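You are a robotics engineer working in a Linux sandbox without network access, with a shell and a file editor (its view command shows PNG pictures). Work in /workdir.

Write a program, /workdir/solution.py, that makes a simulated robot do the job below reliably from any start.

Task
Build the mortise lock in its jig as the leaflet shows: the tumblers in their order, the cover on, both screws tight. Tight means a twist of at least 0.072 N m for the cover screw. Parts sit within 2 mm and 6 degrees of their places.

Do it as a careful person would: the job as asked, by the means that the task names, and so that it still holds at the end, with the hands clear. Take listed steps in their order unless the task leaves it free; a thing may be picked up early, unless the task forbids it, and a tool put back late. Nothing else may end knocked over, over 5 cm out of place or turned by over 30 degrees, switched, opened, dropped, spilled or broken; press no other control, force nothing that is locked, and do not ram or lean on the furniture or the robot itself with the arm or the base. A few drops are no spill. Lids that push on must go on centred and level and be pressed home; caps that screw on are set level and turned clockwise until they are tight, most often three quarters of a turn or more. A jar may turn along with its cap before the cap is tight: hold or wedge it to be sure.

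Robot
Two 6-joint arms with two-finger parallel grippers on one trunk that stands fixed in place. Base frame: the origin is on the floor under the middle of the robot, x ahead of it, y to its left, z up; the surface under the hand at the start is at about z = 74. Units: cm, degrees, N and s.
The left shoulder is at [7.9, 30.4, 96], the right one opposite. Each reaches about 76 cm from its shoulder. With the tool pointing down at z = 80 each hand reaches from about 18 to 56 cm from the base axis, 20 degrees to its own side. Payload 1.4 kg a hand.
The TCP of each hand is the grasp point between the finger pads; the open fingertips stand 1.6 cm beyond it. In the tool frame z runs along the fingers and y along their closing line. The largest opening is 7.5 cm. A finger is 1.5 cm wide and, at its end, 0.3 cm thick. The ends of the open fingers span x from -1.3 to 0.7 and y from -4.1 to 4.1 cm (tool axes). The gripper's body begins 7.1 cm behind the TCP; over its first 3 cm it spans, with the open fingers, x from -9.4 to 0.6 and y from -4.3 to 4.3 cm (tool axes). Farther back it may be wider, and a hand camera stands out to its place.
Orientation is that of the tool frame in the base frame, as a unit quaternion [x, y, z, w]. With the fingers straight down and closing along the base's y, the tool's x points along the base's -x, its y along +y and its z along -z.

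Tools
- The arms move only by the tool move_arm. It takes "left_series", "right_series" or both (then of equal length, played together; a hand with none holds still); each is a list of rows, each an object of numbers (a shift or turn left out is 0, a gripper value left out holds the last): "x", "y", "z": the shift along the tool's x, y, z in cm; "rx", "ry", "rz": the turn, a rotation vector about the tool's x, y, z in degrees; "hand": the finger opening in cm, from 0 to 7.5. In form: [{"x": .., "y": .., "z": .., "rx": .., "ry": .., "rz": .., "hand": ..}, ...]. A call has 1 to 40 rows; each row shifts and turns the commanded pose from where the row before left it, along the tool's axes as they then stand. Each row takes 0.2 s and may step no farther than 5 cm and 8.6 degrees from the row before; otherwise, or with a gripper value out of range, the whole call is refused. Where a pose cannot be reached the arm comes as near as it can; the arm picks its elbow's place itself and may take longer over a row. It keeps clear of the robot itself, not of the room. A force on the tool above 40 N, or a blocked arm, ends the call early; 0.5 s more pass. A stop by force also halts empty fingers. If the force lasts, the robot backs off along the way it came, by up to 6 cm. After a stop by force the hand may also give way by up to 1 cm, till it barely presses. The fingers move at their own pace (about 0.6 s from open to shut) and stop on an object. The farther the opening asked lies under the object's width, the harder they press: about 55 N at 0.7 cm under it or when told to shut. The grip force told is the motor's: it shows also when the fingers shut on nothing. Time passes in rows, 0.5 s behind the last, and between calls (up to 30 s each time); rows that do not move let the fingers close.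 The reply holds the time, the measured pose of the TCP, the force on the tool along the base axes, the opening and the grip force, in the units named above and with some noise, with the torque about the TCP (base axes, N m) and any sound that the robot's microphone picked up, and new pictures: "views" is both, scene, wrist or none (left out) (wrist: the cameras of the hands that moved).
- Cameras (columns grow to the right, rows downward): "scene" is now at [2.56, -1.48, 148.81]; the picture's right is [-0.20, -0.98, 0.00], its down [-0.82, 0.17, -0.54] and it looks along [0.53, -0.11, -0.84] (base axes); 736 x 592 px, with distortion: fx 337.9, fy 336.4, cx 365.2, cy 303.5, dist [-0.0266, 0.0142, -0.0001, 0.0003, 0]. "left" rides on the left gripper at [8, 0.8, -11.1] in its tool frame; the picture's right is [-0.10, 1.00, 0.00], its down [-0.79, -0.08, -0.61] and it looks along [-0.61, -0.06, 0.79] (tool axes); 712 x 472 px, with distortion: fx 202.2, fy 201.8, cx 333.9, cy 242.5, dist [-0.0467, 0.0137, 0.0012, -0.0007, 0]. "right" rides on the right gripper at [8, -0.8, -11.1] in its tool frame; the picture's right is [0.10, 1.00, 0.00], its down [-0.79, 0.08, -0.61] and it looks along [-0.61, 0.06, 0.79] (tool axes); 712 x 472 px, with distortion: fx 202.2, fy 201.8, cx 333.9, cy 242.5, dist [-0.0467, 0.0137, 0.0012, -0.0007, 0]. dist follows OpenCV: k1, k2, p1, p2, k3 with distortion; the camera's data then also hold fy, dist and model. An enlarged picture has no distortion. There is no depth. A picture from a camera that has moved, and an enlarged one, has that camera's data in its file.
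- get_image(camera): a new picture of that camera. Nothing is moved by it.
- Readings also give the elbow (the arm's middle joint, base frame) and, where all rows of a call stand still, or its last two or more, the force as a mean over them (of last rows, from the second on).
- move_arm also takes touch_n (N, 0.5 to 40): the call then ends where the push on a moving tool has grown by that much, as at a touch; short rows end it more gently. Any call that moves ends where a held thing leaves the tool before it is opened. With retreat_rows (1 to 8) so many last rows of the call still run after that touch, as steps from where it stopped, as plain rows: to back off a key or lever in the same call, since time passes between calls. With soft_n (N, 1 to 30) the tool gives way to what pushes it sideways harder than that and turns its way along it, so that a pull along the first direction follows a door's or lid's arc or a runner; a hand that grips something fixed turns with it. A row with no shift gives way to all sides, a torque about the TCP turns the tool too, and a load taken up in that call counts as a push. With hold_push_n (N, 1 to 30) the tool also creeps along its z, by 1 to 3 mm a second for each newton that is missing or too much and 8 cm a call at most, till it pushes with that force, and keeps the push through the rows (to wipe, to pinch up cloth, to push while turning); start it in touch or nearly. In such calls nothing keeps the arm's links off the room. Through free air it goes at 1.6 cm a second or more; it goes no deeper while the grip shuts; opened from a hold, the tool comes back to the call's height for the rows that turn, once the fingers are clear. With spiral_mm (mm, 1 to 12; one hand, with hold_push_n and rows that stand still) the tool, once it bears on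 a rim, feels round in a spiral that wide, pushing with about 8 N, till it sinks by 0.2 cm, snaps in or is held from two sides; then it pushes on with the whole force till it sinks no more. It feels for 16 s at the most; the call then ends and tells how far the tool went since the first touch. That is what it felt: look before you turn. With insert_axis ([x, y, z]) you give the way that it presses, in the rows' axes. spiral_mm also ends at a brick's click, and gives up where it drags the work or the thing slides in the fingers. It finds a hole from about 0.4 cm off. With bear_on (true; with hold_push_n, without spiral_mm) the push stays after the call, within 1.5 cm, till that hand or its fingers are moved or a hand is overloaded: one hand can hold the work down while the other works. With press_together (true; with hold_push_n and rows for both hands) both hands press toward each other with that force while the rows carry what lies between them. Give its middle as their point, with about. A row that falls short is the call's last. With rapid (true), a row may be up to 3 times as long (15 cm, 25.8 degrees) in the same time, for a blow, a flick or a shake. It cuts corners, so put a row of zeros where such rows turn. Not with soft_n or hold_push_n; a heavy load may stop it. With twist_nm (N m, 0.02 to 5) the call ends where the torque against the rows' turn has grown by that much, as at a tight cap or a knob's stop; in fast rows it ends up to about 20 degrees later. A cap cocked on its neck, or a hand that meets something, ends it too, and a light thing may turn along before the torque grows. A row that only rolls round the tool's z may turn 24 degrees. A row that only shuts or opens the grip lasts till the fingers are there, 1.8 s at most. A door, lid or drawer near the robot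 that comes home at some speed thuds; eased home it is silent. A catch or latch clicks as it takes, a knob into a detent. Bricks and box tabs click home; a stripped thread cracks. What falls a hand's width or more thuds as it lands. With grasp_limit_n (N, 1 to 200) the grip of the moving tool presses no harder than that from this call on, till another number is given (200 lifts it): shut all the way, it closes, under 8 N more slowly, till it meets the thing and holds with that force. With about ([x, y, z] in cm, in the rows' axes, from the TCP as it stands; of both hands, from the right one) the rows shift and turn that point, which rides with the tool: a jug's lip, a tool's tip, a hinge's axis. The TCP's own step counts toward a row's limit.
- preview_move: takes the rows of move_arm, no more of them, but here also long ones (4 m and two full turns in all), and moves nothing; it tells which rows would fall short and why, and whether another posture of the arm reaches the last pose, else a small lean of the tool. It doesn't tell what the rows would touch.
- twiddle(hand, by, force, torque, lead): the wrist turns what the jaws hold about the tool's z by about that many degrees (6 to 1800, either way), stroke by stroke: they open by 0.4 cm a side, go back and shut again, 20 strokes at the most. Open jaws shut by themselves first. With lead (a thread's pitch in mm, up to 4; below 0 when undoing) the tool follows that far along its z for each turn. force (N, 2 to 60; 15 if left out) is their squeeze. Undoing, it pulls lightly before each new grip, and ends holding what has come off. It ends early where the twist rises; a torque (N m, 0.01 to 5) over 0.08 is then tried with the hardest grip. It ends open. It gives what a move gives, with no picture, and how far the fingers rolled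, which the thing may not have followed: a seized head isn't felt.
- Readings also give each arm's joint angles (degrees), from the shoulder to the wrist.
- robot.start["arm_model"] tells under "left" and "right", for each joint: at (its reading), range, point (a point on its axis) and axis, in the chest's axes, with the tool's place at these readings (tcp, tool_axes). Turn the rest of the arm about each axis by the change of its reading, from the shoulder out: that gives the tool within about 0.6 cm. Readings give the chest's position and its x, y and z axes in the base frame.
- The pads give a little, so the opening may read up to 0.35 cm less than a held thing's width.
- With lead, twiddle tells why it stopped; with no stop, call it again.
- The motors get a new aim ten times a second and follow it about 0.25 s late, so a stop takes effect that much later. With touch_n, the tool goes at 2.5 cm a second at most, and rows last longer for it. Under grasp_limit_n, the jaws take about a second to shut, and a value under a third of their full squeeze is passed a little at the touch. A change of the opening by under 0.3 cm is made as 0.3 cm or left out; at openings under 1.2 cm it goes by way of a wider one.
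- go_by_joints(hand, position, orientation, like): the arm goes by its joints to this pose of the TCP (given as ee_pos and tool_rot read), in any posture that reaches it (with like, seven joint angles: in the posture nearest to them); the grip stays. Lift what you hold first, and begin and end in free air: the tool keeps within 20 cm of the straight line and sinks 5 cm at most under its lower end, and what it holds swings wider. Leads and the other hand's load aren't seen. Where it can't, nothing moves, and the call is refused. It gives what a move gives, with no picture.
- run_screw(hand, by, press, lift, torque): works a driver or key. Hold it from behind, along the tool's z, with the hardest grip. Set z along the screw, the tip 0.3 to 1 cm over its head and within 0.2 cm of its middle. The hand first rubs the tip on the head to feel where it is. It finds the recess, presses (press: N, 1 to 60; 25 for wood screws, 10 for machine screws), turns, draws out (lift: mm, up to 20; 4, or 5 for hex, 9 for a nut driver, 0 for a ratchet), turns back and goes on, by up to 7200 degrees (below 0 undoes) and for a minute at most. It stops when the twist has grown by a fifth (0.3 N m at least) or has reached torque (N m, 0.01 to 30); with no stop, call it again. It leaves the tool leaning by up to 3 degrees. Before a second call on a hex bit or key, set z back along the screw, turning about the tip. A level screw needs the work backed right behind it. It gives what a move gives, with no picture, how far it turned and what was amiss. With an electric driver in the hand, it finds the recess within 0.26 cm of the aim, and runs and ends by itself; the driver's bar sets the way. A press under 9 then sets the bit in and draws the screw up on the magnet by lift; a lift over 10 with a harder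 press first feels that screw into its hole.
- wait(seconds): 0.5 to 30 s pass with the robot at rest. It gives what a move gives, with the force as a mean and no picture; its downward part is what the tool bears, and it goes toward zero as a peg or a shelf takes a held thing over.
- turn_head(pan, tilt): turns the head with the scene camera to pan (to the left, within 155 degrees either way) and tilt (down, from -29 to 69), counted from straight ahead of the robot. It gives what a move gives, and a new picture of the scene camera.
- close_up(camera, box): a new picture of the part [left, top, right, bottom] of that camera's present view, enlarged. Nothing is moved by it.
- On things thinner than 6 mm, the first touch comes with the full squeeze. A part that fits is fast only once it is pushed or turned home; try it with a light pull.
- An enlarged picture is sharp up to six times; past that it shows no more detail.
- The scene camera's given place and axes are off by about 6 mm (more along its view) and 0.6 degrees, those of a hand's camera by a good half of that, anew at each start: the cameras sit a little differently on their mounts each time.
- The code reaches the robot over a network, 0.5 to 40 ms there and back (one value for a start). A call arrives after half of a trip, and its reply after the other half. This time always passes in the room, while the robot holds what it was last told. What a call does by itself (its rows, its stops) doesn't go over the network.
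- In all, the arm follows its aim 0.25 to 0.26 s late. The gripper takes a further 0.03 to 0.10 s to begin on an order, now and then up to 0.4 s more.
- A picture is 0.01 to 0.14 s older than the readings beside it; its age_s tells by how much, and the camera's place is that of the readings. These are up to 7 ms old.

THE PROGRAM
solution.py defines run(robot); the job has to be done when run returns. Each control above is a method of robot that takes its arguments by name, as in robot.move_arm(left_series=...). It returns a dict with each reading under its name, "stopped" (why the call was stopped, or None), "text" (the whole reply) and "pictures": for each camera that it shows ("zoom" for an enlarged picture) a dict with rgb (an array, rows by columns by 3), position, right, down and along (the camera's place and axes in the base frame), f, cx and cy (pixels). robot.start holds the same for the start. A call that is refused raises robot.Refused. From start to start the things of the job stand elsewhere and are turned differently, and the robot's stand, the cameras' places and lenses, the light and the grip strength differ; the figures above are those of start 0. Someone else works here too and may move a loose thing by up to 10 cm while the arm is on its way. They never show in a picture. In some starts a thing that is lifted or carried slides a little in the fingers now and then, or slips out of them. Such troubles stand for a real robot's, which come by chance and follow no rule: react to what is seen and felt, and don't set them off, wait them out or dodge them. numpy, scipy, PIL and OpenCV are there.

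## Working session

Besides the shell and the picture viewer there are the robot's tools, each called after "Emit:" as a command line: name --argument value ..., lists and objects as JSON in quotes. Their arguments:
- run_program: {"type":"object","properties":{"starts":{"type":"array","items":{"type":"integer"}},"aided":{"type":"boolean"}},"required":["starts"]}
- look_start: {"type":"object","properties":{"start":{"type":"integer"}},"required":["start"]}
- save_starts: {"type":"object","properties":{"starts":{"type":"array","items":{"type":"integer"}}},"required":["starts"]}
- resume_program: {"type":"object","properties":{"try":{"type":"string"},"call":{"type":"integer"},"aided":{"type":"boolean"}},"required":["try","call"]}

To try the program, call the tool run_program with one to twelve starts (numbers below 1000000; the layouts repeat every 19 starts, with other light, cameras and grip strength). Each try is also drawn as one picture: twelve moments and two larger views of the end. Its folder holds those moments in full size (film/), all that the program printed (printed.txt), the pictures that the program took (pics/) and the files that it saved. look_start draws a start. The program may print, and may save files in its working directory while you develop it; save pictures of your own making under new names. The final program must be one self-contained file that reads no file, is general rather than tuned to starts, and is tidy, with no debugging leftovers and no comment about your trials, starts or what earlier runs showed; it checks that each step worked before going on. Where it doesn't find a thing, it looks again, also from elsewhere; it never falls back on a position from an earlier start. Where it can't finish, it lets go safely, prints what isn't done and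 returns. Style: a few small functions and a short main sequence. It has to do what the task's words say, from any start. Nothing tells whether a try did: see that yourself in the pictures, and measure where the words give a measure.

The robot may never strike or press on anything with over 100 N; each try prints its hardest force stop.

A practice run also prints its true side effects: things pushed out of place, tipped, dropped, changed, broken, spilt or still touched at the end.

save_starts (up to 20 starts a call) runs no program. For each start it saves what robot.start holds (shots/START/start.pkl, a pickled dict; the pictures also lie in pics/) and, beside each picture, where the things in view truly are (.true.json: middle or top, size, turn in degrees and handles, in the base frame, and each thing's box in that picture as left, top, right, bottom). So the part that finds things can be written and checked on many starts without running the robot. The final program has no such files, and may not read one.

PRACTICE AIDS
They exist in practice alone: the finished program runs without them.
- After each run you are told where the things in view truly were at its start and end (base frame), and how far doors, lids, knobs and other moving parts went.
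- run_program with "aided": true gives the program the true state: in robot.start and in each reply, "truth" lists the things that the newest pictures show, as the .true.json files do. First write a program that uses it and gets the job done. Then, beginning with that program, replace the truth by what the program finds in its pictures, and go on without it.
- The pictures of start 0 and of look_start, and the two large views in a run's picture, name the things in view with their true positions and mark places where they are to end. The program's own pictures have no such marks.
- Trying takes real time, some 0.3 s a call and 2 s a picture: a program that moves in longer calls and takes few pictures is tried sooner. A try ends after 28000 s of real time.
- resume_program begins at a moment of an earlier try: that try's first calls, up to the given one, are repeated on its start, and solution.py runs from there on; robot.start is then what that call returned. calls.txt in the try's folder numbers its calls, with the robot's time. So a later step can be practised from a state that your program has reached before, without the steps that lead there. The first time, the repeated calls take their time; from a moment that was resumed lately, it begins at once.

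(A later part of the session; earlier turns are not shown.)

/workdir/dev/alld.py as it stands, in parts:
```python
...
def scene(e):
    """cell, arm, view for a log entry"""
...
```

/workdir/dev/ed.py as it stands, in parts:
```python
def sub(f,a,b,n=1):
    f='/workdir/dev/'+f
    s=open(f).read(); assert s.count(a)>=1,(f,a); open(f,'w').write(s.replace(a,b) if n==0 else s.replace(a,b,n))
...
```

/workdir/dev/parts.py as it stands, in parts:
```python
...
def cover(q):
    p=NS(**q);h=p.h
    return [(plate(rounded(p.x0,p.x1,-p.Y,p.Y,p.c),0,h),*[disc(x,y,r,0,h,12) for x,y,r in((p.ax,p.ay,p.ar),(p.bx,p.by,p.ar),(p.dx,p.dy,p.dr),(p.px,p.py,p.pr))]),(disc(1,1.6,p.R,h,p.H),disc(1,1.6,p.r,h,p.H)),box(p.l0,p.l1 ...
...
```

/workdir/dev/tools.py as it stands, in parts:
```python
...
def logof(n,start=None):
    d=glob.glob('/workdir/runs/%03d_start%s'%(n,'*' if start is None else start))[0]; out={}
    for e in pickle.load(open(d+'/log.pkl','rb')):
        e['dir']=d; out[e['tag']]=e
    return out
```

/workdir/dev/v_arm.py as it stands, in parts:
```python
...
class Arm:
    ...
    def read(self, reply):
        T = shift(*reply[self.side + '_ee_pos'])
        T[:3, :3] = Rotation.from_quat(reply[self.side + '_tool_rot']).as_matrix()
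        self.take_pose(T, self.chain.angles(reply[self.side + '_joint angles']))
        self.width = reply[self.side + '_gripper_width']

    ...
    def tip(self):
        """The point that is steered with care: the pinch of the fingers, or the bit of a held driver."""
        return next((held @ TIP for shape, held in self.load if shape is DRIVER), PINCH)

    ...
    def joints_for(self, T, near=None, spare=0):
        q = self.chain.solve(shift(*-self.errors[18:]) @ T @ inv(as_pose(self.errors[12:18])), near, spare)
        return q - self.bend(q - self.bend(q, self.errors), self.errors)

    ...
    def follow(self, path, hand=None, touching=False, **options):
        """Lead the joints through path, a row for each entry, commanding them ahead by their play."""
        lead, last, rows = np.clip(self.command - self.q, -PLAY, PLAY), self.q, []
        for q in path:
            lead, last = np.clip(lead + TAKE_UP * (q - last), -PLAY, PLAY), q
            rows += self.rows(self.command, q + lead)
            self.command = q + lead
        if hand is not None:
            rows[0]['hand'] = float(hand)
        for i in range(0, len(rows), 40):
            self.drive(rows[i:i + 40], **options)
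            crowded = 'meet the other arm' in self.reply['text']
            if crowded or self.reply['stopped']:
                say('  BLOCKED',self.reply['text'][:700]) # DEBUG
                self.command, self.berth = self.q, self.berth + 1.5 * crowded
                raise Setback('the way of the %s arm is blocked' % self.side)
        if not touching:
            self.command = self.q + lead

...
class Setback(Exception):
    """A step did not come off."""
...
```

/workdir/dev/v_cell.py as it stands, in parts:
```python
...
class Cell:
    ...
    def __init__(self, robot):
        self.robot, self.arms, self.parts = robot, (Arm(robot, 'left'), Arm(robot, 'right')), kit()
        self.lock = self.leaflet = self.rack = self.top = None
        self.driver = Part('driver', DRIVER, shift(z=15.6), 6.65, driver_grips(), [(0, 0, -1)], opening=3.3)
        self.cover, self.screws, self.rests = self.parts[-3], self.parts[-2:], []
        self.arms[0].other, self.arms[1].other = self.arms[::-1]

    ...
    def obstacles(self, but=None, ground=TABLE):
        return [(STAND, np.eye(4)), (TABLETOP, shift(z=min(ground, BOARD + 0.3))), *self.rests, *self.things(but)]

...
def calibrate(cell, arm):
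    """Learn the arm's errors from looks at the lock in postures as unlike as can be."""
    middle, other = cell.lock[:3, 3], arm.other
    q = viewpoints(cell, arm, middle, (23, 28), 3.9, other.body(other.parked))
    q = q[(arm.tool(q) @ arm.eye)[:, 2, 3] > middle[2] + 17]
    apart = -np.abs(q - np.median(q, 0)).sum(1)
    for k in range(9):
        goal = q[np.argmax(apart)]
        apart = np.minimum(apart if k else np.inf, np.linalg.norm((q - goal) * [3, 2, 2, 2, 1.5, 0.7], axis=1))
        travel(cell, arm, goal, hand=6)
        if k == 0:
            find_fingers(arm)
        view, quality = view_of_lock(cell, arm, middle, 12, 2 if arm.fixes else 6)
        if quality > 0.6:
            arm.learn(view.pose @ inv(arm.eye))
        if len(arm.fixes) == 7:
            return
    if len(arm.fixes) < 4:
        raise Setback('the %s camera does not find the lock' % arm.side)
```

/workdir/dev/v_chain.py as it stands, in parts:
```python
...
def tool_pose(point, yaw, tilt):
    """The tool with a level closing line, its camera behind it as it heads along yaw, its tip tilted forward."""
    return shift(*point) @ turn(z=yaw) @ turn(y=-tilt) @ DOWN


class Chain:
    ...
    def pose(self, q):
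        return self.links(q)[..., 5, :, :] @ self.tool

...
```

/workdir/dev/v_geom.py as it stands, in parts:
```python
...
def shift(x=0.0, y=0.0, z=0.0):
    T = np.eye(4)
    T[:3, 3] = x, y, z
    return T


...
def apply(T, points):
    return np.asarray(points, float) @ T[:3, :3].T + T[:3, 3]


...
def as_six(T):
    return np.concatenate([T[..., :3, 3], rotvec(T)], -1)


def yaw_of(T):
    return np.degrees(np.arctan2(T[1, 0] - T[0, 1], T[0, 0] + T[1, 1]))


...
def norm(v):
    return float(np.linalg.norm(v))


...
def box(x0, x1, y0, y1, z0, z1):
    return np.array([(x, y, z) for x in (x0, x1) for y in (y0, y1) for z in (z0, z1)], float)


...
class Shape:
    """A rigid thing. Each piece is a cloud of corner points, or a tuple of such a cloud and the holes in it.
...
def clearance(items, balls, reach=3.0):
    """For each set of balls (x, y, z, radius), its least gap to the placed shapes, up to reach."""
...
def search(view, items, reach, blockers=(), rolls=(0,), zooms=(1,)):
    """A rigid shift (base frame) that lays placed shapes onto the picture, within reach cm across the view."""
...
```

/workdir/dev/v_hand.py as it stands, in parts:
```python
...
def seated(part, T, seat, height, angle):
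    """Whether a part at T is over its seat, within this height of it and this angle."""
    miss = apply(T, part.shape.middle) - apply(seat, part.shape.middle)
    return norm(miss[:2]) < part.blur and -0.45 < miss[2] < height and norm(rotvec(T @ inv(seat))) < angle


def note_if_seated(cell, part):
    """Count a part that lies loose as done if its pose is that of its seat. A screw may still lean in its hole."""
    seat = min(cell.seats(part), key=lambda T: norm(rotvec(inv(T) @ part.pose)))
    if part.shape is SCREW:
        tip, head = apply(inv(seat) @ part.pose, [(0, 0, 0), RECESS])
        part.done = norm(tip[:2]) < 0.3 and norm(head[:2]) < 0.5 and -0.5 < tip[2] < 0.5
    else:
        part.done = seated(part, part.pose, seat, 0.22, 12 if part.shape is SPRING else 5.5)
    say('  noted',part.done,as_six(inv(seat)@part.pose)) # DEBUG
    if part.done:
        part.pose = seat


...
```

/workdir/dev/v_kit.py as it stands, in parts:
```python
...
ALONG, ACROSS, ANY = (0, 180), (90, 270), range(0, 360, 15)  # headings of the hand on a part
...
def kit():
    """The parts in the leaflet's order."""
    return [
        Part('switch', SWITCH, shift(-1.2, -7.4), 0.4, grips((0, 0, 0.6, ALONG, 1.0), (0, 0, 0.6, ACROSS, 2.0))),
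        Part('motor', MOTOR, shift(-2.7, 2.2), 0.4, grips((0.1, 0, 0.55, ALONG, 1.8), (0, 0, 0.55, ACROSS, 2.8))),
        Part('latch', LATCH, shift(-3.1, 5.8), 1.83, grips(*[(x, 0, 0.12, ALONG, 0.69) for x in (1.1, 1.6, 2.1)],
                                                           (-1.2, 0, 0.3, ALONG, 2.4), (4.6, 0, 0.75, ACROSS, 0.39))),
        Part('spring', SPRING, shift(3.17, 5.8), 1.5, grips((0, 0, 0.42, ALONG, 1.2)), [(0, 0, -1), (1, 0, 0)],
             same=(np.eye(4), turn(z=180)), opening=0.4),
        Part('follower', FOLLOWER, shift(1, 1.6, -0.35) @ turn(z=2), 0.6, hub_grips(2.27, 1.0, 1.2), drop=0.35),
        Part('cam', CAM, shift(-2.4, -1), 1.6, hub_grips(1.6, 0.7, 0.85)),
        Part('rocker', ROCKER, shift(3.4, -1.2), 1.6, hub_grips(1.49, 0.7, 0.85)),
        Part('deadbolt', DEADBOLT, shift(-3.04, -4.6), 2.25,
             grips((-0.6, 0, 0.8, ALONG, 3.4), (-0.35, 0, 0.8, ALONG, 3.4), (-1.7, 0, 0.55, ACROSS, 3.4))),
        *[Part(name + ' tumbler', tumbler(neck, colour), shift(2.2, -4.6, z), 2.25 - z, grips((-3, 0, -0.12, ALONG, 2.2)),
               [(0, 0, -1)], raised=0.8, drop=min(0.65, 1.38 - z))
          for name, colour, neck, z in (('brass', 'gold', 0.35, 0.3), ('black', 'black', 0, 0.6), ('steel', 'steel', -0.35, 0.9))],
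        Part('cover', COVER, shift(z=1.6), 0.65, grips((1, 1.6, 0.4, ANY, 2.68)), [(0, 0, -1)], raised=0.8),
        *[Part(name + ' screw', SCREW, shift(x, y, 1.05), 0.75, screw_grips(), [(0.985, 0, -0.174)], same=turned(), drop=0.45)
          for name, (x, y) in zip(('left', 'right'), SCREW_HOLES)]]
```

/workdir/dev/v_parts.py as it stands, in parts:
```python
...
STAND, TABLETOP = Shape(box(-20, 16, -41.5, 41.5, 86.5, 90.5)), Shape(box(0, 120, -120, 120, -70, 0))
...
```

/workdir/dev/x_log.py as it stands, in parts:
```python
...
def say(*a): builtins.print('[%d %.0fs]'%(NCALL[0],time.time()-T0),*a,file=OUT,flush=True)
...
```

```bash
cd /workdir/dev; cat v_parts.py v_scene.py; sed -n 340,392p v_geom.py; cat x_log.py x_log2.py alld.py
```

```text
TABLE, BOARD, FLOOR = 74.0, 74.5, 75.05  # heights of the mat, the blue boards and the case's floor


def sticker(x0, x1, y0, y1, z):
    return box(x0, x1, y0, y1, z, z + 0.002)


def tumbler(neck, colour):
    outline = [(x, s * y) for x, y in ((-4.4, 0.6), (-4, 1.1), (-2, 1.1), (0, 0.8), (0.4, 0.69), (0.69, 0.4), (0.8, 0))
               for s in (-1, 1)]
    z = 0.278, 0.28
    return Shape((plate(outline, *z), disc(0, 0, 0.335, *z, 16), box(-3.73, -2.98, -0.365, 0.365, *z),
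                  box(-2.98, -2.5, neck - 0.15, neck + 0.15, *z), box(-2.5, -1.8, -0.6, 0.6, *z)), colours=colour)


SWITCH = Shape(box(-1, 1, -0.5, 0.5, 0, 1.3), box(-0.8, -0.4, -0.2, 0.2, 1.3, 1.43), colours='green red')
MOTOR = Shape(plate(rounded(-0.2, 1.4, -0.9, 0.9, 0.15), 0, 1.3), plate(rounded(-1.4, -0.2, -0.89, 0.89, 0.22), 0, 1.16),
              disc(0.8, 0, 0.3, 1.3, 1.42, 12), sticker(-1.15, -0.45, -0.6, 0.6, 1.16), colours='steel black gold white')
LATCH = Shape(np.array([(x, y, z) for y in (-1.2, 1.2) for x, z in ((0, 0), (0, 1.45), (-2.18, 1.45), (-3.3, 0.2), (-3.3, 0))]),
              box(0, 4.41, -0.345, 0.345, 0, 0.64), box(4.41, 4.8, -1, 1, 0, 1.35), colours='gold grey')
SPRING = Shape(rod((0.6, -1.4), (0.6, 1.4)) + [0, 0, 0.6], colours='dark')
FOLLOWER = Shape(disc(0, 0, 1.135, 0.6, 1.85), disc(0, 0, 0.8, 0, 0.6),
                 (lathe(0, 0, (0.8, 1.85), (0.8, 2.11), (0.715, 2.2)), box(-0.5, 0.5, -0.5, 0.5, 2.19, 2.2)),
                 plate([(-0.48, 1), (0.48, 1), (0.215, 3.58), (-0.215, 3.58)], 1.13, 1.65), colours='gold')
CAM = Shape((disc(0, 0, 0.8, 0, 1.43), disc(0, 0, 0.335, 0, 1.43, 12)), box(-0.33, 0.33, -1.8, -0.7, 0, 0.61), colours='red')
ROCKER = Shape((disc(0, 0, 0.745, 0, 1.43), disc(0, 0, 0.335, 0, 1.43, 12)),
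               plate([(-0.33, 0.65), (0.33, 0.65), (0.3, 2.71), (0, 3), (-0.3, 2.71)], 0, 0.5), colours='dark')
DEADBOLT = Shape(box(-3.4, 0, -1.7, 1.7, 0, 1.47), box(1.61, 2.11, -0.25, 0.25, 0.27, 1.45),
                 (box(0, 6.4, -1.5, 1.5, 0.268, 0.27), box(4.86, 5.88, -0.33, 0.33, 0.268, 0.27)))
COVER = Shape((plate(rounded(-4.88, 4.9, -8.8, 8.8, 0.33), 0.198, 0.2),
               *[disc(x, y, r, 0.198, 0.2, 12) for (x, y), r in zip([*SCREW_HOLES, (3.7, 7.8), (2.2, -4.6)], (0.3, 0.3, 0.34, 0.34))]),
              (disc(1, 1.6, 1.34, 0.2, 1.39), disc(1, 1.6, 0.835, 0.2, 1.39)), sticker(-3.42, -1.01, -6.02, -1, 0.2),
              colours='grey grey white')
# A screw that lies on the bench looks thinner than it is, for its flanks mirror the ground.
SCREW, SCREW_GLINT = (Shape(lathe(0, 0, (shank - 0.06, 0), (shank, 0.1), (shank, 1.4), sides=12), disc(0, 0, head, 1.4, 1.76, 12))
                      for shank, head in ((0.235, 0.44), (0.2, 0.37)))
RECESS = 0, 0, 1.76  # the mouth of a screw's recess
RACK_BLOCK = Shape(box(-3.5, 3.5, -13.7, 5.3, -7, 0), colours='gold')
LOCK = Shape(*JIG.clouds[:1], *CASE.clouds, *JIG.clouds[1:], colours=' '.join(JIG.colours[:1] + CASE.colours + JIG.colours[1:]))
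STAND, TABLETOP = Shape(box(-20, 16, -41.5, 41.5, 86.5, 90.5)), Shape(box(0, 120, -120, 120, -70, 0))
OUT_OF_REACH = Shape(box(73, 120, -120, 120, 0, 0.1))

# The driver's frame lies in its top, the rack's in the mouth of the driver's hole.
TIP = shift(z=-22.25)
BIT = Shape(disc(0, 0, 0.335, -19.85, -13.4, 12), lathe(0, 0, (0.295, -19.85), (0.295, -21.55), (0.07, -22.25), sides=12))
DRIVER = Shape(np.vstack([plate(rounded(-2.1, 2.1, -2.1, 2.1, 0.6), -10.3, -0.45), plate(rounded(-1.7, 1.7, -1.7, 1.7, 0.25), -10.75, 0)]),
               lathe(0, 0, (1.43, -10.75), (1.43, -12.6), (0.65, -13.4)), *BIT.clouds,
               box(-3.05, 2.05, -0.38, 0.38, -12.18, -11.34), *[box(-1.3, 1.3, y, y + 0.002, -9.38, -2.97) for y in (-2.102, 2.1)],
               colours='red black grey grey red black')
RACK = Shape((box(-3.5, 3.5, -13.7, 5.3, -7, 0), disc(0, 0, 0.52, -6, 0, 12)),
             lathe(0, -8.2, (1, 2.3), (1.6, 10), (1.16, 12.5), sides=12), colours='gold')
LEAFLET, LEAFLET_FOOT = (Shape(apply(turn(y=31), box(0, 0.3, -21, 21, 0, height)) + [0, 0, 0.2]) for height in (30, 5))

# The gripper, in the tool frame. A finger is given by cuts (z, x0, x1, y0, y1); its y counts from its pad.
FINGER_CUTS = np.array([(-5, -9.4, 0.45, 0.3, 2.4), (-3, -6, 0.44, 0.11, 1.54), (-1.14, -3.3, 0.44, 0.05, 0.76), (1.6, -0.72, 0.4, 0.01, 0.28)])
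FINGERS = [Shape(*[np.vstack([box(*cut[1:], cut[0], cut[0])[::2] for cut in FINGER_CUTS[k:k + 2]]) * [1, s, 1] for k in range(3)])
           for s in (1, -1)]
PALM = Shape(box(-9.6, 0.5, -4.5, 4.5, -8.2, -5), disc(-4.4, 0, 3.2, -27, -8.2, 8))
CAMERA = Shape(np.vstack([box(7, 9.8, -2, 2, -13.1, -10.3), box(-2, -1, -1, 1, -13, -11)]))
PINCH = shift(-0.15, 0, 1.3)

# For keeping clear of things the gripper is a set of balls (x, y, z, radius, share of the opening).
BALLS = np.array([
    *[(x, s * y, z, 0.13, s / 2) for z, count in [*product((1.47, -1.14, -2, -3, -4, -5), [5]), *product(np.arange(1.3, -1, -0.17), [2])]
      for x0, x1, y0, y1 in [[np.interp(z, FINGER_CUTS[:, 0], column) for column in FINGER_CUTS.T[1:]]]
      for x, y, s in product(np.linspace(x0 + 0.15, x1 - 0.12, count), (y0 + 0.13, y1 - 0.13), (1, -1))],
    *[(x, y, -6.6, 1.9, 0) for x, y in product((-8.3, -5.8, -3.3, -0.8), (-3.3, 0, 3.3))],
    *[(-4.4, 0, z, 3.6, 0) for z in (-10, -14, -18, -22, -25)], (4, 0, -12, 1.2, 0), (8.4, -0.8, -11.7, 1.7, 0), (8.4, 0.8, -11.7, 1.7, 0)])


# ---------------------------------------------------------------- finding things

BENCH = 14, 102, -80, 66  # the stretch of x and y that the head searches
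FLAT = 1, 1, 0.3, 3, 3, 10  # how loosely a thing that lies on the bench is fitted
SURE, LIKELY = 1.4, 1.0  # scores of a find


def overhead(views, x0, x1, y0, y1, scale=14):
    """Views from one spot, redrawn as one picture that looks straight down on a stretch of the table."""
    eye = views[0].pose[:3, 3]
    size = int((y1 - y0) * scale), int((x1 - x0) * scale)
    rgb, f, centre = np.zeros((*size[::-1], 3), np.uint8), scale * (eye[2] - TABLE), scale * np.array([y1 - eye[1], x1 - eye[0]])
    pose = shift(*eye) @ turn(z=90) @ DOWN
    for view in views:
        H = lens_matrix(view.f, view.centre) @ (inv(view.pose) @ pose)[:3, :3] @ inv(lens_matrix(f, centre))
        layer = cv2.warpPerspective(cv2.cvtColor(view.rgb, cv2.COLOR_RGB2RGBA), H, size, flags=cv2.INTER_LINEAR | cv2.WARP_INVERSE_MAP)
        inside, layer = layer[..., 3] == 255, layer[..., :3]
        shared = inside & rgb.any(2)
        rgb[inside] = (layer[inside] * (rgb[shared].sum() + 1.0) / (layer[shared].sum() + 1.0)).clip(0, 255)
    return View(dict(rgb=rgb, f=f, cx=centre[0], cy=centre[1]), pose)


def lens_matrix(f, centre):
    return np.array([[f, 0, centre[0]], [0, f, centre[1]], [0, 0, 1]])


def survey(robot):
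    """The whole bench as the head sees it, put together from enlarged pictures."""
    lens = robot.turn_head(pan=-7, tilt=60)['pictures']['scene']
    size = np.array(lens['rgb'].shape[1::-1])
    tile = (size / 3.85).astype(int)
    columns = np.linspace(0, size[0] - tile[0], 4)
    rows = (lens['cy'] - 0.38 * lens['f'] + (tile[1] - 8) * np.arange(-1, 2)).clip(0)
    corners = [*product(columns[1:3], rows[:1]), *[(x, y) for y in rows[1:] for x in columns[[1, 2, 0, 3]]]]
    pictures = [robot.close_up(camera='scene', box=[int(v) for v in np.r_[c, c + tile]])['pictures']['zoom'] for c in corners]
    return overhead([View(p) for p in pictures], *BENCH)


def paint(view, shape, T, origin=(0, 0), size=None):
    """A patch of the view in which each piece of a placed shape bears its number from 1, its holes 255."""
    labels = np.zeros(tuple(view.size if size is None else size)[::-1], np.uint8)
    for k, clouds in sorted(enumerate(shape.clouds), key=lambda piece: (piece[1][0] @ T[2, :3]).max()):
        for hole, cloud in enumerate(clouds):
            outline = cv2.convexHull(np.round((view.pixels(apply(T, cloud)) - origin) * 8).clip(-1e6, 1e6).astype(np.int32))
            cv2.fillConvexPoly(labels, outline, 255 if hole else k + 1, shift=3)
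    return labels


def stencil(view, shape, T, shrink):
    """Where each of a placed shape's colours should show, and the ground around it, as weights over a patch."""
    pixels, rim = view.pixels(apply(T, shape.corners)), int(0.3 * view.scale(T[:3, 3])) + 1
    origin = (pixels.min(0).clip(-view.size) - rim) // shrink * shrink
    size = ((pixels.max(0).clip(0, 2 * view.size) + rim - origin) // shrink + 1).clip(1).astype(int)
    labels = paint(view, shape, T, origin, size * shrink)
    areas = {name: np.isin(labels, [k + 1 for k, c in enumerate(shape.colours) if c == name]) for name in set(shape.colours)}
    total = sum(np.sqrt(area.sum()) for area in areas.values())
    weights = {name: area / (np.sqrt(area.sum()) * total + 1e-6) for name, area in areas.items()}
    ring = (cv2.dilate(labels, np.ones((2 * rim + 1,) * 2)) > 0) & (labels == 0)
    weights['ground'] = 0.7 * ring / (ring.sum() + 1)
    return origin // shrink, {name: shrunk(w, shrink) * shrink ** 2 for name, w in weights.items()}


def shrunk(image, shrink):
    return cv2.resize(image.astype(np.float32), None, fx=1 / shrink, fy=1 / shrink, interpolation=cv2.INTER_AREA)


def colour_match(view, masks, shape, T, reach=0.0, shrink=1):
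    """The best level shift, within reach cm, of a placed shape over the (shrunk) masks of a view, and its score."""
    origin, weights = stencil(view, shape, T, shrink)
    r, total = int(reach * view.scale(T[:3, 3]) / shrink), -0.7
    for name, w in weights.items():
        patch = cv2.warpAffine(masks[name], np.c_[np.eye(2), r - origin], np.add(w.shape[::-1], 2 * r), flags=cv2.INTER_NEAREST)
        total = total + cv2.matchTemplate(patch, w, cv2.TM_CCORR)
    _, score, _, at = cv2.minMaxLoc(total)
    middle = apply(T, shape.middle)
    return score, shift(*view.on_level(view.pixels(middle) + (np.array(at) - r) * shrink, middle[2]) - middle) @ T


def turned(attitude=np.eye(4), most=180):
    return [turn(z=yaw) @ attitude for yaw in range(-most, most, 12)]


def lying(shape, attitude, x, y, level):
    """The pose of a shape that rests on a level in that attitude, with its middle at x, y."""
    points = apply(attitude, np.vstack([shape.corners, shape.middle]))
    return shift(x - points[-1, 0], y - points[-1, 1], level - points[:-1, 2].min()) @ attitude


def scan(top, masks, shape, attitudes, level, count=6):
    """The likeliest poses of a shape in an overhead view, by its colours alone."""
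    shrink = int(np.clip(shape.radius / 1.2, 2, 7))
    masks = {name: shrunk(masks[name], shrink) for name in {*shape.colours, 'ground'}}
    clues = cv2.blur(masks[shape.colours[0]], (4, 4)) > 0.6
    spots = top.on_level(np.argwhere(clues)[:, ::-1] * shrink, level + shape.middle[2])[:, :2]
    cell = (top.pose[2, 3] - TABLE) / 3
    cells, found = np.round(spots / cell), []
    for key in np.unique(cells, axis=0):
        low, high = (f(spots[(cells == key).all(1)], 0) for f in (np.min, np.max))
        reach = (high - low).max() / 2 + shape.radius * 0.7
        found += [colour_match(top, masks, shape, lying(shape, attitude, *(low + high) / 2, level), reach, shrink)
                  for attitude in attitudes]
    best = []
    for _, T in sorted(found, key=lambda f: -f[0]):
        if len(best) < count and not any(alike(shape, T, U, 1.5, 30) for U in best):
            best.append(T)
    return [max((colour_match(top, masks, shape, around(shape, T, turn(z=a)), 0.2 + shape.radius / 5, shrink) for a in range(-6, 7, 3)),
                key=lambda f: f[0]) for T in best]


def around(shape, T, rotation):
    """A placed shape's pose after a turn about its middle."""
    middle = apply(T, shape.middle)
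    return shift(*middle) @ rotation @ shift(*-middle) @ T


def alike(shape, T, U, distance, angle):
    return norm(apply(T, shape.middle) - apply(U, shape.middle)) < distance and norm(rotvec(inv(T) @ U)) < angle


def on_table(top):
    """The colour masks of an overhead view, without what lies beyond the mat."""
    mat = cv2.morphologyEx(top.colours['mat'].astype(np.uint8), cv2.MORPH_OPEN, np.ones((9, 9)))
    outline = cv2.convexHull(max(cv2.findContours(mat, cv2.RETR_EXTERNAL, cv2.CHAIN_APPROX_SIMPLE)[0], key=cv2.contourArea))
    inside = cv2.erode(cv2.fillConvexPoly(np.zeros_like(mat), outline, 1), np.ones((9, 9))) > 0
    return {name: mask & inside for name, mask in top.colours.items()}


def without(top, masks, items, rim=2, fade=True):
    """The masks with placed shapes counted as ground, and unless they are to show through, less their colours."""
    covered = np.any([paint(top, shape, T) for shape, T in items] + [masks['ground'] & False], 0)
    covered = cv2.dilate(covered.astype(np.uint8), np.ones((2 * rim + 1,) * 2)) > 0
    return {name: mask | covered if name == 'ground' else mask & ~(covered & fade) for name, mask in masks.items()}


def detect(top, masks, shape, attitudes, level, slack):
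    """Poses of a shape in an overhead view, best first, each with a score up to 2 from its colours and edges."""
    found = []
    for score, T in scan(top, masks, shape, attitudes, level):
        if score > 0.1:
            M, quality = fit([top], [(shape, T)], shift(*apply(T, shape.middle)), slack, 2 + shape.radius / 2)
            found.append((score + quality, M @ T))
    return sorted(found, key=lambda f: -f[0])


def sightings(top, masks, part, level, all_ways):
    """Like detect, for a part that stands upright or lies in any way; where it was sought in vain, it comes later."""
    found = [f for base in part.bases[:None if all_ways else 1]
             for f in detect(top, masks, part.looks, turned(standing_on(base)), level, FLAT)]
    return sorted(found, key=lambda f: 0.3 * sum(alike(part.shape, f[1], T, 1.5, 181) for T in part.decoys) - f[0])


def white_rests(top, masks):
    """The white rails, rings and blocks that parts are stored on, as placed shapes."""
    white = cv2.morphologyEx(masks['white'].astype(np.uint8), cv2.MORPH_OPEN, np.ones((3, 3)))
    outlines = [cv2.boxPoints(cv2.minAreaRect(c)) for c in cv2.findContours(white, cv2.RETR_EXTERNAL, cv2.CHAIN_APPROX_SIMPLE)[0]
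                if cv2.contourArea(c) > 60]
    return [(Shape(plate(top.on_level(o, BOARD + 0.7)[:, :2], BOARD, BOARD + 1.1)), np.eye(4)) for o in outlines]
    for roll in rolls:
        for zoom in zooms:
            M = shift(*(eye + (middle - eye) / zoom)) @ turn(*(sight * roll)) @ shift(*-middle)
            offset, score = slide_match(field, shrink, *image_normals(view, apply(M, P), D @ M[:3, :3].T), reach * scale)
            best = max(best, (score, shift(*view.pose[:3, :2] @ offset / scale / zoom) @ M), key=lambda b: b[0])
    return best[1]


def fit(views, items, frame, slack, spread=4.0, blockers=(), expected=None):
    """Move placed shapes as one until their edges lie on the pictures' edges, starting about spread pixels off.

    slack is how far (three shifts, three turns, along the axes of frame) they may be from where they are
    expected. Returns the move (base frame) and how well their edges are found (0 to 1).
    """
    M, stiffness = np.eye(4), np.diag(1 / np.square(slack))
    expected = frame if expected is None else expected
    for wide, narrow in (spread, spread / 2), (spread / 2, 1.2), (1.5, 1.0):
        F, J, offset, strength = M @ frame, [], [], []
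        for view in views:
            P, D = visible_edges(view, moved(M, items), blockers)
            if len(P):
                pixels, normals = image_normals(view, P, D)
                G = np.stack([((view.pixels(P + axis * 1e-3) - pixels) * normals).sum(1) * 1e3 for axis in F[:3, :3].T], 1)
                J.append(np.c_[G, np.radians(np.cross(apply(inv(F), P), G))])
                o, s = edge_candidates(view, pixels, normals, int(2.5 * wide + 3))
                offset.append(o)
                strength.append(s)
        if sum(map(len, J)) < 12:
            return M, 0.0
        J, offset, strength, x = np.vstack(J), np.vstack(offset), np.vstack(strength), np.zeros(6)
        pull = stiffness @ as_six(inv(expected) @ F)
        for sigma in np.geomspace(wide, narrow, 14):
            like = strength * np.exp(-0.5 * ((offset - (J @ x)[:, None]) / sigma) ** 2)
            total = like.sum(1)
            w = total / (total + 0.35) / (1 + sigma) ** 2
            A = J.T @ (J * w[:, None]) + stiffness
            x = np.linalg.solve(A, J.T @ (w * (like * offset).sum(1) / (total + 1e-9)) - pull)
        M = F @ as_pose(x) @ inv(frame)
    return M, float(np.mean(total / (total + 0.1)))


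def locate(views, items, frame, slack, blockers, reach, turns=(np.eye(4),), spread=5, **scope):
    """Like fit, but tried also from the best matches within reach cm, for each of some turns about the frame's origin."""
    turns = [shift(*frame[:3, 3]) @ rotation @ shift(*-frame[:3, 3]) for rotation in turns]
    starts = [search(views[0], moved(M, items), reach, blockers, **scope) @ M for M in turns]
    if norm((starts[0] @ frame - frame)[:3, 3]) * views[0].scale(frame[:3, 3]) > spread:
        starts.insert(0, np.eye(4))
    if len(views) > 1:
        sight = (frame - views[0].pose)[:3, 3]
        starts += [shift(*sight * depth / norm(sight)) @ starts[-1] for depth in (-reach, reach)]
    fits = [fit(views, moved(M, items), M @ frame, slack, spread, blockers, frame) for M in starts]
    k = np.argmax([quality + 0.02 * (k == 0) for k, (_, quality) in enumerate(fits)])
    return fits[k][0] @ starts[k], fits[k][1]


import sys,pickle,time,builtins,traceback
np.set_printoptions(suppress=True,linewidth=200,precision=2)
LOG=[]; CELL=[None]; T0=time.time()
def keep(v,tag,**k):
    LOG.append(dict(tag=tag,f=v.f,centre=v.centre,pose=v.pose,**k)); v.tag=tag
    cv2.imwrite('p_%s.jpg'%tag,v.rgb[...,::-1],[cv2.IMWRITE_JPEG_QUALITY,97])
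    return v
def snap():
    c=CELL[0]
    return dict(lock=c.lock,leaflet=c.leaflet,rack=c.rack,rests=[s.corners for s,_ in c.rests],parts=[(p.pose,p.done) for p in c.parts+[c.driver]],
        arms=[dict(q=a.q,command=a.command,width=a.width,errors=a.errors,eye=a.eye,fixes=list(a.fixes),load=[([p.shape for p in c.parts+[c.driver]].index(s),h) for s,h in a.load]) for a in c.arms],calls=NCALL[0])
def restore(c,s,move=True):
    c.lock,c.leaflet,c.rack=s['lock'],s['leaflet'],s['rack']; c.rests=[(Shape(x),np.eye(4)) for x in s['rests']]
    if c.rack is not None: c.driver.pose=c.rack@c.driver.seat
    for p,(T,d) in zip(c.parts+[c.driver],s['parts']): p.pose,p.done=T,d
    for a,d in zip(c.arms,s['arms']):
        a.q,a.command,a.width,a.errors,a.eye,a.fixes=d['q'],d['command'],d['width'],d['errors'],d['eye'],d['fixes']; a.load=[((c.parts+[c.driver])[i].shape,h) for i,h in d['load']]
NCALL=[0]
class Counting:
    def __init__(s,r): s.r=r; s.start=r.start; s.Refused=r.Refused
    def __getattr__(s,n):
        f=getattr(s.r,n)
        def g(*a,**k):
            NCALL[0]+=1; out=f(*a,**k)
            if out.get('stopped'): say('  STOPPED',n,out['stopped'])
            return out
        return g
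def trace(): return ' < '.join('%s:%d'%(f.name,f.lineno) for f in traceback.extract_tb(sys.exc_info()[2])[::-1] if f.name!='g')+' '+repr(sys.exc_info()[1])
def save():
    pickle.dump(LOG,open('log.pkl','wb'))
OUT=open('log.txt','w')
def say(*a): builtins.print('[%d %.0fs]'%(NCALL[0],time.time()-T0),*a,file=OUT,flush=True)
_look=Arm.look
def look(self,point,radius):
    return keep(_look(self,point,radius),'%04d%s'%(NCALL[0],self.side[0]),state=snap(),point=point,radius=radius)
Arm.look=look
_survey=survey
def survey(robot): return keep(_survey(robot),'%04dtop'%NCALL[0],state=snap())
_init=Cell.__init__
def init(self,robot):
    _init(self,Counting(robot)); CELL[0]=self
    pickle.dump(dict(robot.start,pictures={k:dict(p,rgb=np.zeros(p['rgb'].shape[:2]+(0,))) for k,p in robot.start['pictures'].items()}),open('start.pkl','wb'))
Cell.__init__=init
_vol=view_of_lock
def view_of_lock(cell,arm,point,radius,*a,**k):
    before=arm.tool()@arm.eye; v,q=_vol(cell,arm,point,radius,*a,**k)
    say('lock',v.tag,'q %.2f'%q,as_six(shift(*-np.array(point))@v.pose@inv(before)@shift(*point))); LOG[-1]['anchored']=v.pose
    return v,q
_ff=find_fingers
def find_fingers(arm):
    e=arm.eye; _ff(arm); say('eye',as_six(arm.eye@inv(e)))


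def traced(name,show):
    f=globals()[name]
    def g(*a,**k):
        t=time.time(); out=f(*a,**k)
        try: say(name,*show(out,*a,**k))
        except Exception as e: say(name,'??',repr(e))
        return out
    globals()[name]=g
def tilt_of(T): return np.degrees(np.arccos(np.clip(abs(T[2,2]),0,1)))
def gdesc(T):
    h=np.degrees(np.arctan2(-T[0,1],T[1,1])); return 'h%.0f t%.0f'%(h,np.degrees(np.arcsin(T[0,2]*np.cos(np.radians(h))+T[1,2]*np.sin(np.radians(h)))))
traced('choose_move',lambda o,c,p,*a,**k:[p.name,None] if o is None else [p.name,o[0].side,'w',o[2],'pick',gdesc(p.pose@o[1]),'place',gdesc(o[3]@o[1]),'e%.0f'%o[0].joints_for(o[3]@o[1])[2]])
def fitted(v,s,T):
    if s is RACK: return 'rack'
    for e in LOG[-4:]:
        if e['tag'] in [x.tag for x in v]: e['fitted']=[([p.shape for p in CELL[0].parts+[CELL[0].driver]].index(SCREW if s is SCREW_GLINT else s),T)]
    return ','.join(x.tag for x in v)
traced('refine',lambda o,v,s,T,*a,**k:[fitted(v,s,o[0]),'q %.2f'%o[1],as_six(shift(*-apply(T,s.middle))@o[0]@inv(T)@shift(*apply(T,s.middle)))])
traced('spot',lambda o,c,a,p,*r:[p.name,o,*([p.middle,'yaw %.0f'%yaw_of(p.pose),'down',-p.pose[2,:3]] if o else [])])
traced('seated',lambda o,p,T,s,*a:[o,as_six(shift(*-apply(s,p.shape.middle))@T@inv(s)@shift(*apply(s,p.shape.middle)))])
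traced('post_observer',lambda o,c,a,q,m,*e:[gdesc(a.other.tool()),((a.other.tool()@a.other.eye)[:3,3]-m.mean(0)).round(),'own',((a.tool(q)@a.eye)[:3,3]-m.mean(0)).round()])
_settle=Arm.settle
def settle(self,T,*a,**k):
    seq=[]; f=self.follow
    def g(path,*b,**kk):
        r=f(path,*b,**kk); seq.append(','.join('%.0f'%x for x in ((self.tool()-T)@self.tip)[:3,3]*100)); return r
    self.follow=g
    try: _settle(self,T,*a,**k)
    finally: del self.follow
    say('  settle',' '.join(seq))
Arm.settle=settle
_grip=Arm.grip
def grip(self,w,*a,**k):
    _grip(self,w,*a,**k); say('  grip',round(w,2),self.width,self.reply[self.side+'_gripper_force'])
Arm.grip=grip
def mark(tag): LOG.append(dict(tag=tag,state=snap())); say('=====',tag); save()
def resumed(robot,n,tag,start='*'):
    import glob
    cell=Cell.__new__(Cell); d=glob.glob('/workdir/runs/%03d_start%s'%(n,start))[0]
    class R: start=pickle.load(open(d+'/start.pkl','rb'))
    _init(cell,R); CELL[0]=cell; cell.robot=Counting(robot); pickle.dump(R.start,open('start.pkl','wb'))
    L={e['tag']:e for e in pickle.load(open(d+'/log.pkl','rb'))}; restore(cell,L[tag]['state']); NCALL[0]=L[tag]['state']['calls']
    for a in cell.arms: a.robot=cell.robot
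    e=[e for t,e in L.items() if t.endswith('top')][-1]
    cell.top=keep(View(dict(rgb=cv2.imread(d+'/p_%s.jpg'%e['tag'])[...,::-1],f=e['f'],cx=e['centre'][0],cy=e['centre'][1]),e['pose']),e['tag'],state=snap())
    return cell
from tools import *
for n in 'v_geom v_case v_parts v_chain v_arm v_scene v_kit v_cell v_hand v_drive v_job'.split():
    if os.path.exists('/workdir/dev/'+n+'.py'): exec(compile(open('/workdir/dev/'+n+'.py').read(),n,'exec'))
import tools; tools.View=View
def restore(c,s):
    c.lock,c.leaflet,c.rack=s['lock'],s['leaflet'],s['rack']; c.rests=[(Shape(x),np.eye(4)) for x in s['rests']]
    if c.rack is not None: c.driver.pose=c.rack@c.driver.seat
    for p,(T,d) in zip(c.parts+[c.driver],s['parts']): p.pose,p.done=T,d
    for a,d in zip(c.arms,s['arms']):
        a.q,a.command,a.width,a.errors,a.eye,a.fixes=d['q'],d['command'],d['width'],d['errors'],d['eye'],d['fixes']; a.load=[((c.parts+[c.driver])[i].shape,h) for i,h in d['load']]
def scene(e):
    """cell, arm, view for a log entry"""
    class R: start=pickle.load(open('/workdir/shots/0/start.pkl','rb'))
    if os.path.exists(e['dir']+'/start.pkl'): R.start=pickle.load(open(e['dir']+'/start.pkl','rb'))
    c=Cell(R); restore(c,e['state'])
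    if 'f' not in e: return c,None,None
    v=View(dict(rgb=cv2.imread(e['dir']+'/p_%s.jpg'%e['tag'])[...,::-1],f=e['f'],cx=e['centre'][0],cy=e['centre'][1]),e['pose'])
    a=c.arms[e['tag'][-1]=='r']; a.look=lambda *x: v
    return c,a,v
```

```bash
cd /workdir/dev; cat > /tmp/e1.py <<'EOF'
from ed import *
sub('v_parts.py',"Shape(box(-20, 16, -41.5, 41.5, 86.5, 90.5))","Shape(box(-20, 17, -45, 45, 79, 86.5))")
sub('v_cell.py',"self.lock = self.leaflet = self.rack = self.top = None\n","self.lock = self.leaflet = self.rack = self.top = None\n        self.stand = np.eye(4)\n")
sub('v_cell.py',"(STAND, np.eye(4))","(STAND, self.stand)")
sub('v_cell.py',"""        if len(arm.fixes) == 7:
            return
    if len(arm.fixes) < 4:
        raise Setback('the %s camera does not find the lock' % arm.side)
""","""        if len(arm.fixes) == 7:
            break
    if len(arm.fixes) < 4:
        raise Setback('the %s camera does not find the lock' % arm.side)
    cell.stand = shift(*np.mean([(inv(undo) - a.chain.pose(q))[:3, 3] for a in cell.arms for q, undo in a.fixes], 0))
""")
sub('v_hand.py',"""    say('  noted',part.done,as_six(inv(seat)@part.pose)) # DEBUG
    if part.done:
        part.pose = seat
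""","""    say('  noted',done,as_six(inv(seat)@part.pose)) # DEBUG
    if done:
        part.pose, part.done = seat, True
""")
sub('v_hand.py',"part.done = norm(tip[:2])","done = norm(tip[:2])")
sub('v_hand.py',"part.done = seated(part, part.pose","done = seated(part, part.pose")
sub('v_kit.py',"(0, 0, 0.6, ACROSS, 2.0))),","(0, 0, 0.6, ACROSS, 2.0)), drop=0.32),")
sub('v_kit.py',"(0, 0, 0.55, ACROSS, 2.8))),","(0, 0, 0.55, ACROSS, 2.8)), drop=0.32),")
sub('v_arm.py',"raise Setback('the way of the %s arm is blocked' % self.side)","raise Setback('the %s arm was stopped: %s' % (self.side, self.reply['stopped'] or 'the other one is near'))")
for f in 'x_log.py','alld.py':
    sub(f,"a.load=[((c.parts+[c.driver])[i].shape,h) for i,h in d['load']]\n","a.load=[((c.parts+[c.driver])[i].shape,h) for i,h in d['load']]\n    if c.arms[0].fixes: c.stand=shift(*np.mean([(inv(undo)-a.chain.pose(q))[:3,3] for a in c.arms for q,undo in a.fixes],0))\n")
EOF
PYTHONPATH=$PYTHONPATH:. python3 /tmp/e1.py; cat t7.py; ./lg 053_start79 "^left\|^right\| lock 0\|refine\|noted\|guesses\|seated True\|grip\|settle" | tail -40
```

```text
from alld import *
import alld
alld.say=lambda *a: None
def gdesc(T):
    h=np.degrees(np.arctan2(-T[0,1],T[1,1])); return 'h%.0f t%.0f'%(h,np.degrees(np.arcsin(T[0,2]*np.cos(np.radians(h))+T[1,2]*np.sin(np.radians(h)))))
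class R:
    start=pickle.load(open('/workdir/shots/0/start.pkl','rb'))
T=tops()
def stocked(s):
    c=Cell(R); top=T[s]()
    alld.survey=lambda r: top; alld.park=lambda c: None
    f='/tmp/stock%d.pkl'%s
    if os.path.exists(f):
        d=pickle.load(open(f,'rb')); c.top=top; c.lock,c.leaflet,c.rack=d[:3]; c.rests=[(Shape(x),np.eye(4)) for x in d[3]]; c.driver.pose=c.rack@c.driver.seat
        for p,P in zip(c.parts,d[4]): p.pose=P
    else:
        take_stock(c)
        pickle.dump((c.lock,c.leaflet,c.rack,[x.corners for x,_ in c.rests],[p.pose for p in c.parts]),open(f,'wb'))
    return c
if __name__=='__main__':
  for s in (map(int,sys.argv[1:]) if sys.argv[1:] else T):
    c=stocked(s); out=[]; t0=time.time()
    others=[p for p in c.parts if p is not c.cover and p.shape is not SCREW]
    if c.cover.pose is None or any(clearance([(COVER, c.cover.pose)], carry(p.pose, p.shape.points)) < 1.5 if p.pose is not None else p.raised for p in others):
        pl=c.cover.pose is not None and choose_relay(c,c.cover); out.append('UNCOVER %s'%(pl and (pl[0].side,pl[3][:2,3].round())  ,))
        if pl: c.cover.pose=pl[3]
    for p in c.parts:
        seats=c.seats(p); o=''; t1=time.time()
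        if p.pose is None: o='MISSING'
        else:
            for k in range(5):
                up=p.upright
                pl=choose_move(c,p)
                if pl is None: o+=' NONE %s'%p.middle[:2].round(); break
                o+=pl[0].side[0]+'^'*(not up)
                if c.over_lock(pl[3][:3,3]):
                    e=pl[0].joints_for(pl[3]@pl[1])[2]
                    if e<60: o+=' e%.0f'%e
                    break
                p.pose=pl[3]
                if not up:
                    b=p.bases[np.argmax(p.bases@-p.pose[2,:3])]
                    p.pose=lying(p.shape,turn(z=yaw_of(p.pose))@standing_on(b),*p.middle[:2],TABLE)
            else: o+=' FAIL'
        if len(o)>1: out.append(p.name+' '+o+' %.0fs'%(time.time()-t1))
        p.pose=seats[0]; p.done=True
    try:
        arm,G=plan_driver(c); out.append('drv %s %s d%.1f'%(arm.side,gdesc(G),-G[2,3]))
    except Setback as e: out.append(str(e))
    print(s,'%.0fs'%(time.time()-t0),'; '.join(out),flush=True)
463 post_observer h-90 t60 [3. 32. 14.] own [-13. -1. 10.]
485 ===== black tumbler
485 choose_move black tumbler right w 2.2 pick h3 t19 place h1 t18 e76
487 seated False [-15.22 -27.96 -.39 -.96 .64 -.26]
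487 spot black tumbler True [35.91 -35.82 75.55] yaw 1 down [.01 .02 -1. ]
487 choose_move black tumbler right w 2.2 pick h1 t17 place h1 t18 e76
491 at grasp [-.09 -.09 .06]
495 post_observer h-90 t60 [3. 32. 13.] own [-13. -1. 10.]
511 ===== steel tumbler
511 choose_move steel tumbler right w 2.2 pick h1 t18 place h1 t18 e76
513 seated False [-15.1 -16.73 -.81 -.89 -.57 -.38]
513 spot steel tumbler True [36.02 -24.58 75.43] yaw 1 down [-.01 .02 -1. ]
513 choose_move steel tumbler right w 2.2 pick h1 t19 place h1 t18 e76
516 at grasp [.04 -.03 .07]
520 post_observer h-90 t60 [3. 32. 13.] own [-13. -1. 10.]
537 ===== cover
537 choose_move cover right w 2.68 pick h125 t33 place h-29 t30 e58
539 seated False [-17.3 -7.7 -1.43 -.83 -7.46 154.52]
539 spot cover True [33.36 -10.97 76.03] yaw 156 down [-.01 .09 -1. ]
539 choose_move cover right w 2.68 pick h125 t33 place h-29 t30 e58
542 at grasp [.03 -.01 .08]
547 post_observer:1513 < put_in:1607 < deliver:1776 < shift_part:1793 < fit_part:1808 < persist:1827 Setback('the left camera finds no place to watch from')
549 post_observer:1513 < put_in:1607 < deliver:1776 < shift_part:1786 < fit_part:1808 < persist:1827 Setback('the left camera finds no place to watch from')
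550 set_aside:1599 < deliver:1774 < shift_part:1786 < fit_part:1808 < persist:1827 Setback('there is no place for the cover')
551 set_aside:1599 < deliver:1774 < shift_part:1786 < fit_part:1808 < persist:1827 Setback('there is no place for the cover')
552 set_aside:1599 < deliver:1774 < shift_part:1786 < fit_part:1808 < persist:1827 Setback('there is no place for the cover')
553 set_aside:1599 < deliver:1774 < shift_part:1786 < fit_part:1808 < persist:1827 Setback('there is no place for the cover')
554 set_aside:1599 < deliver:1774 < shift_part:1786 < fit_part:1808 < persist:1827 Setback('there is no place for the cover')
555 set_aside:1599 < deliver:1774 < shift_part:1786 < fit_part:1808 < persist:1827 Setback('there is no place for the cover')
556 set_aside:1599 < deliver:1774 < shift_part:1786 < fit_part:1808 < persist:1827 Setback('there is no place for the cover')
556 ===== end
556 set_aside:1599 < stand_down:1843 < persist:1827 Setback('there is no place for the cover')
556 set_aside:1599 < stand_down:1843 < persist:1827 Setback('there is no place for the cover')
556 set_aside:1599 < stand_down:1843 < persist:1827 Setback('there is no place for the cover')
556 set_aside:1599 < stand_down:1843 < persist:1827 Setback('there is no place for the cover')
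556 set_aside:1599 < stand_down:1843 < persist:1827 Setback('there is no place for the cover')
556 set_aside:1599 < stand_down:1843 < persist:1827 Setback('there is no place for the cover')
556 set_aside:1599 < stand_down:1843 < persist:1827 Setback('there is no place for the cover')
556 set_aside:1599 < stand_down:1843 < persist:1827 Setback('there is no place for the cover')
556 set_aside:1599 < stand_down:1843 < persist:1827 Setback('there is no place for the cover')
```

```bash
cd /workdir/dev; cat > t20.py <<'EOF'
from alld import *
import alld
alld.say=lambda *a: None
L=logof(53,'79'); cell,_,_=scene(L['end'])
arm,other=cell.arms[1],cell.arms[0]
print(arm.q,other.q,cell.lock[:3,3],cell.leaflet[:3,3],yaw_of(cell.leaflet), arm.errors.round(2), other.errors.round(2))
point=(cell.lock@cell.cover.seat)[:3,3]
body=arm.body()
for dist in (17,21,26,32),(38,):
  spots = np.array([apply(other.eye, d * np.array([u, v, 1]) / norm([u, v, 1])) for u, v, d in product((-0.6, 0, 0.6), (-0.7, -0.35), dist)])
  T = np.array([tool_pose(point, yaw, tilt) for yaw, tilt in product(range(-150, 151, 20), range(-15, 61, 15))])
  q = other.joints_for((T[:, None] @ np.array([shift(*-spot) for spot in spots])).reshape(-1, 4, 4))
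  q=q[np.isfinite(q).all(1)]
  balls=other.balls(q)
  a=clearance(cell.obstacles(),balls,4.0); b=clearance(body,balls,12)
  print(len(q),(a>1).sum(),(b>5.5).sum(),((a>1)&(b>5.5)).sum(), np.sort(np.minimum(a,b-4.5))[::-1][:20].round(1))
print(other.berth,arm.berth)
EOF
python3 t20.py; ./lg 053_start79 xxx | grep -n "BLOCK\|STOP" | head
```

```text
[ 34.748  59.149  54.428  55.108 116.149  61.87 ] [80.53   0.071 95.92  78.89  91.08   0.801] [50.651 -3.262 75.062] [60.52   9.683 73.953] -5.631752950316037 [ 0.64 -1.04  0.5  -2.56  0.94 -0.51 -0.    0.04 -0.    0.38  0.04  0.    0.13  0.   -0.06 -0.39  0.42 -0.02 -0.64  1.52 -0.02] [ 0.67 -1.46  1.15 -0.95 -2.05  0.48 -0.    0.04  0.03  0.43  0.45  0.    0.27 -0.04 -0.02 -0.13  0.14  0.04 -0.44  0.69 -0.02]
555 541 0 0 [ 0.5  0.5 -0.5 -1.5 -1.5 -1.5 -2.5 -2.5 -2.5 -2.5 -2.5 -2.5 -2.5 -2.5 -2.5 -2.5 -3.5 -3.5 -3.5 -3.5]
112 105 14 14 [4.  4.  4.  3.5 2.5 2.5 2.5 2.5 1.5 1.5 1.5 1.5 1.5 1.5 0.5 0.5 0.5 0.5 0.5 0.5]
4.5 4.5
```

```bash
cd /workdir/dev; cat > /tmp/q.py <<'EOF'
import glob,re,collections
import numpy as np
S=collections.defaultdict(list)
for d in sorted(glob.glob('/workdir/runs/04[6-9]_*')+glob.glob('/workdir/runs/05*_*')):
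    try: L=open(d+'/log.txt').read().splitlines()
    except: continue
    qs=[]
    for l in L:
        m=re.search(r'\] refine (\S+) q (\S+)',l)
        if m and ',' not in m.group(1): qs.append(float(m.group(2))); continue
        m=re.search(r'\] spot (.*?) True',l)
        if m and qs: S[m.group(1)].append(max(qs))
        if 'guesses' in l or 'spot' in l: qs=[]
for k,v in S.items(): print(k,len(v),np.sort(v)[:12],np.median(v))
EOF
python3 /tmp/q.py
```

```text
switch 18 [0.81 0.82 0.82 0.83 0.83 0.83 0.84 0.84 0.84 0.84 0.85 0.85] 0.84
motor 17 [0.62 0.85 0.85 0.85 0.86 0.86 0.86 0.86 0.87 0.87 0.88 0.88] 0.87
latch 13 [0.86 0.87 0.87 0.87 0.88 0.88 0.88 0.89 0.89 0.89 0.9  0.9 ] 0.88
spring 19 [0.54 0.66 0.72 0.73 0.73 0.78 0.78 0.83 0.84 0.86 0.87 0.87] 0.86
follower 9 [0.81 0.82 0.84 0.84 0.84 0.84 0.87 0.88 0.88] 0.84
cam 7 [0.88 0.88 0.88 0.89 0.89 0.89 0.9 ] 0.89
rocker 31 [0.8  0.8  0.81 0.82 0.84 0.84 0.84 0.84 0.85 0.85 0.85 0.85] 0.85
deadbolt 11 [0.84 0.85 0.86 0.87 0.87 0.87 0.87 0.87 0.88 0.88 0.88] 0.87
brass tumbler 9 [0.86 0.87 0.88 0.88 0.88 0.88 0.89 0.89 0.89] 0.88
black tumbler 7 [0.81 0.82 0.82 0.84 0.85 0.85 0.85] 0.84
steel tumbler 7 [0.87 0.88 0.88 0.88 0.89 0.89 0.89] 0.88
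cover 11 [0.64 0.82 0.83 0.86 0.86 0.88 0.88 0.89 0.89 0.9  0.91] 0.88
left screw 18 [0.54 0.54 0.61 0.63 0.69 0.7  0.72 0.73 0.75 0.75 0.77 0.85] 0.75
right screw 38 [0.5  0.51 0.51 0.52 0.52 0.52 0.53 0.56 0.56 0.57 0.58 0.61] 0.655
```

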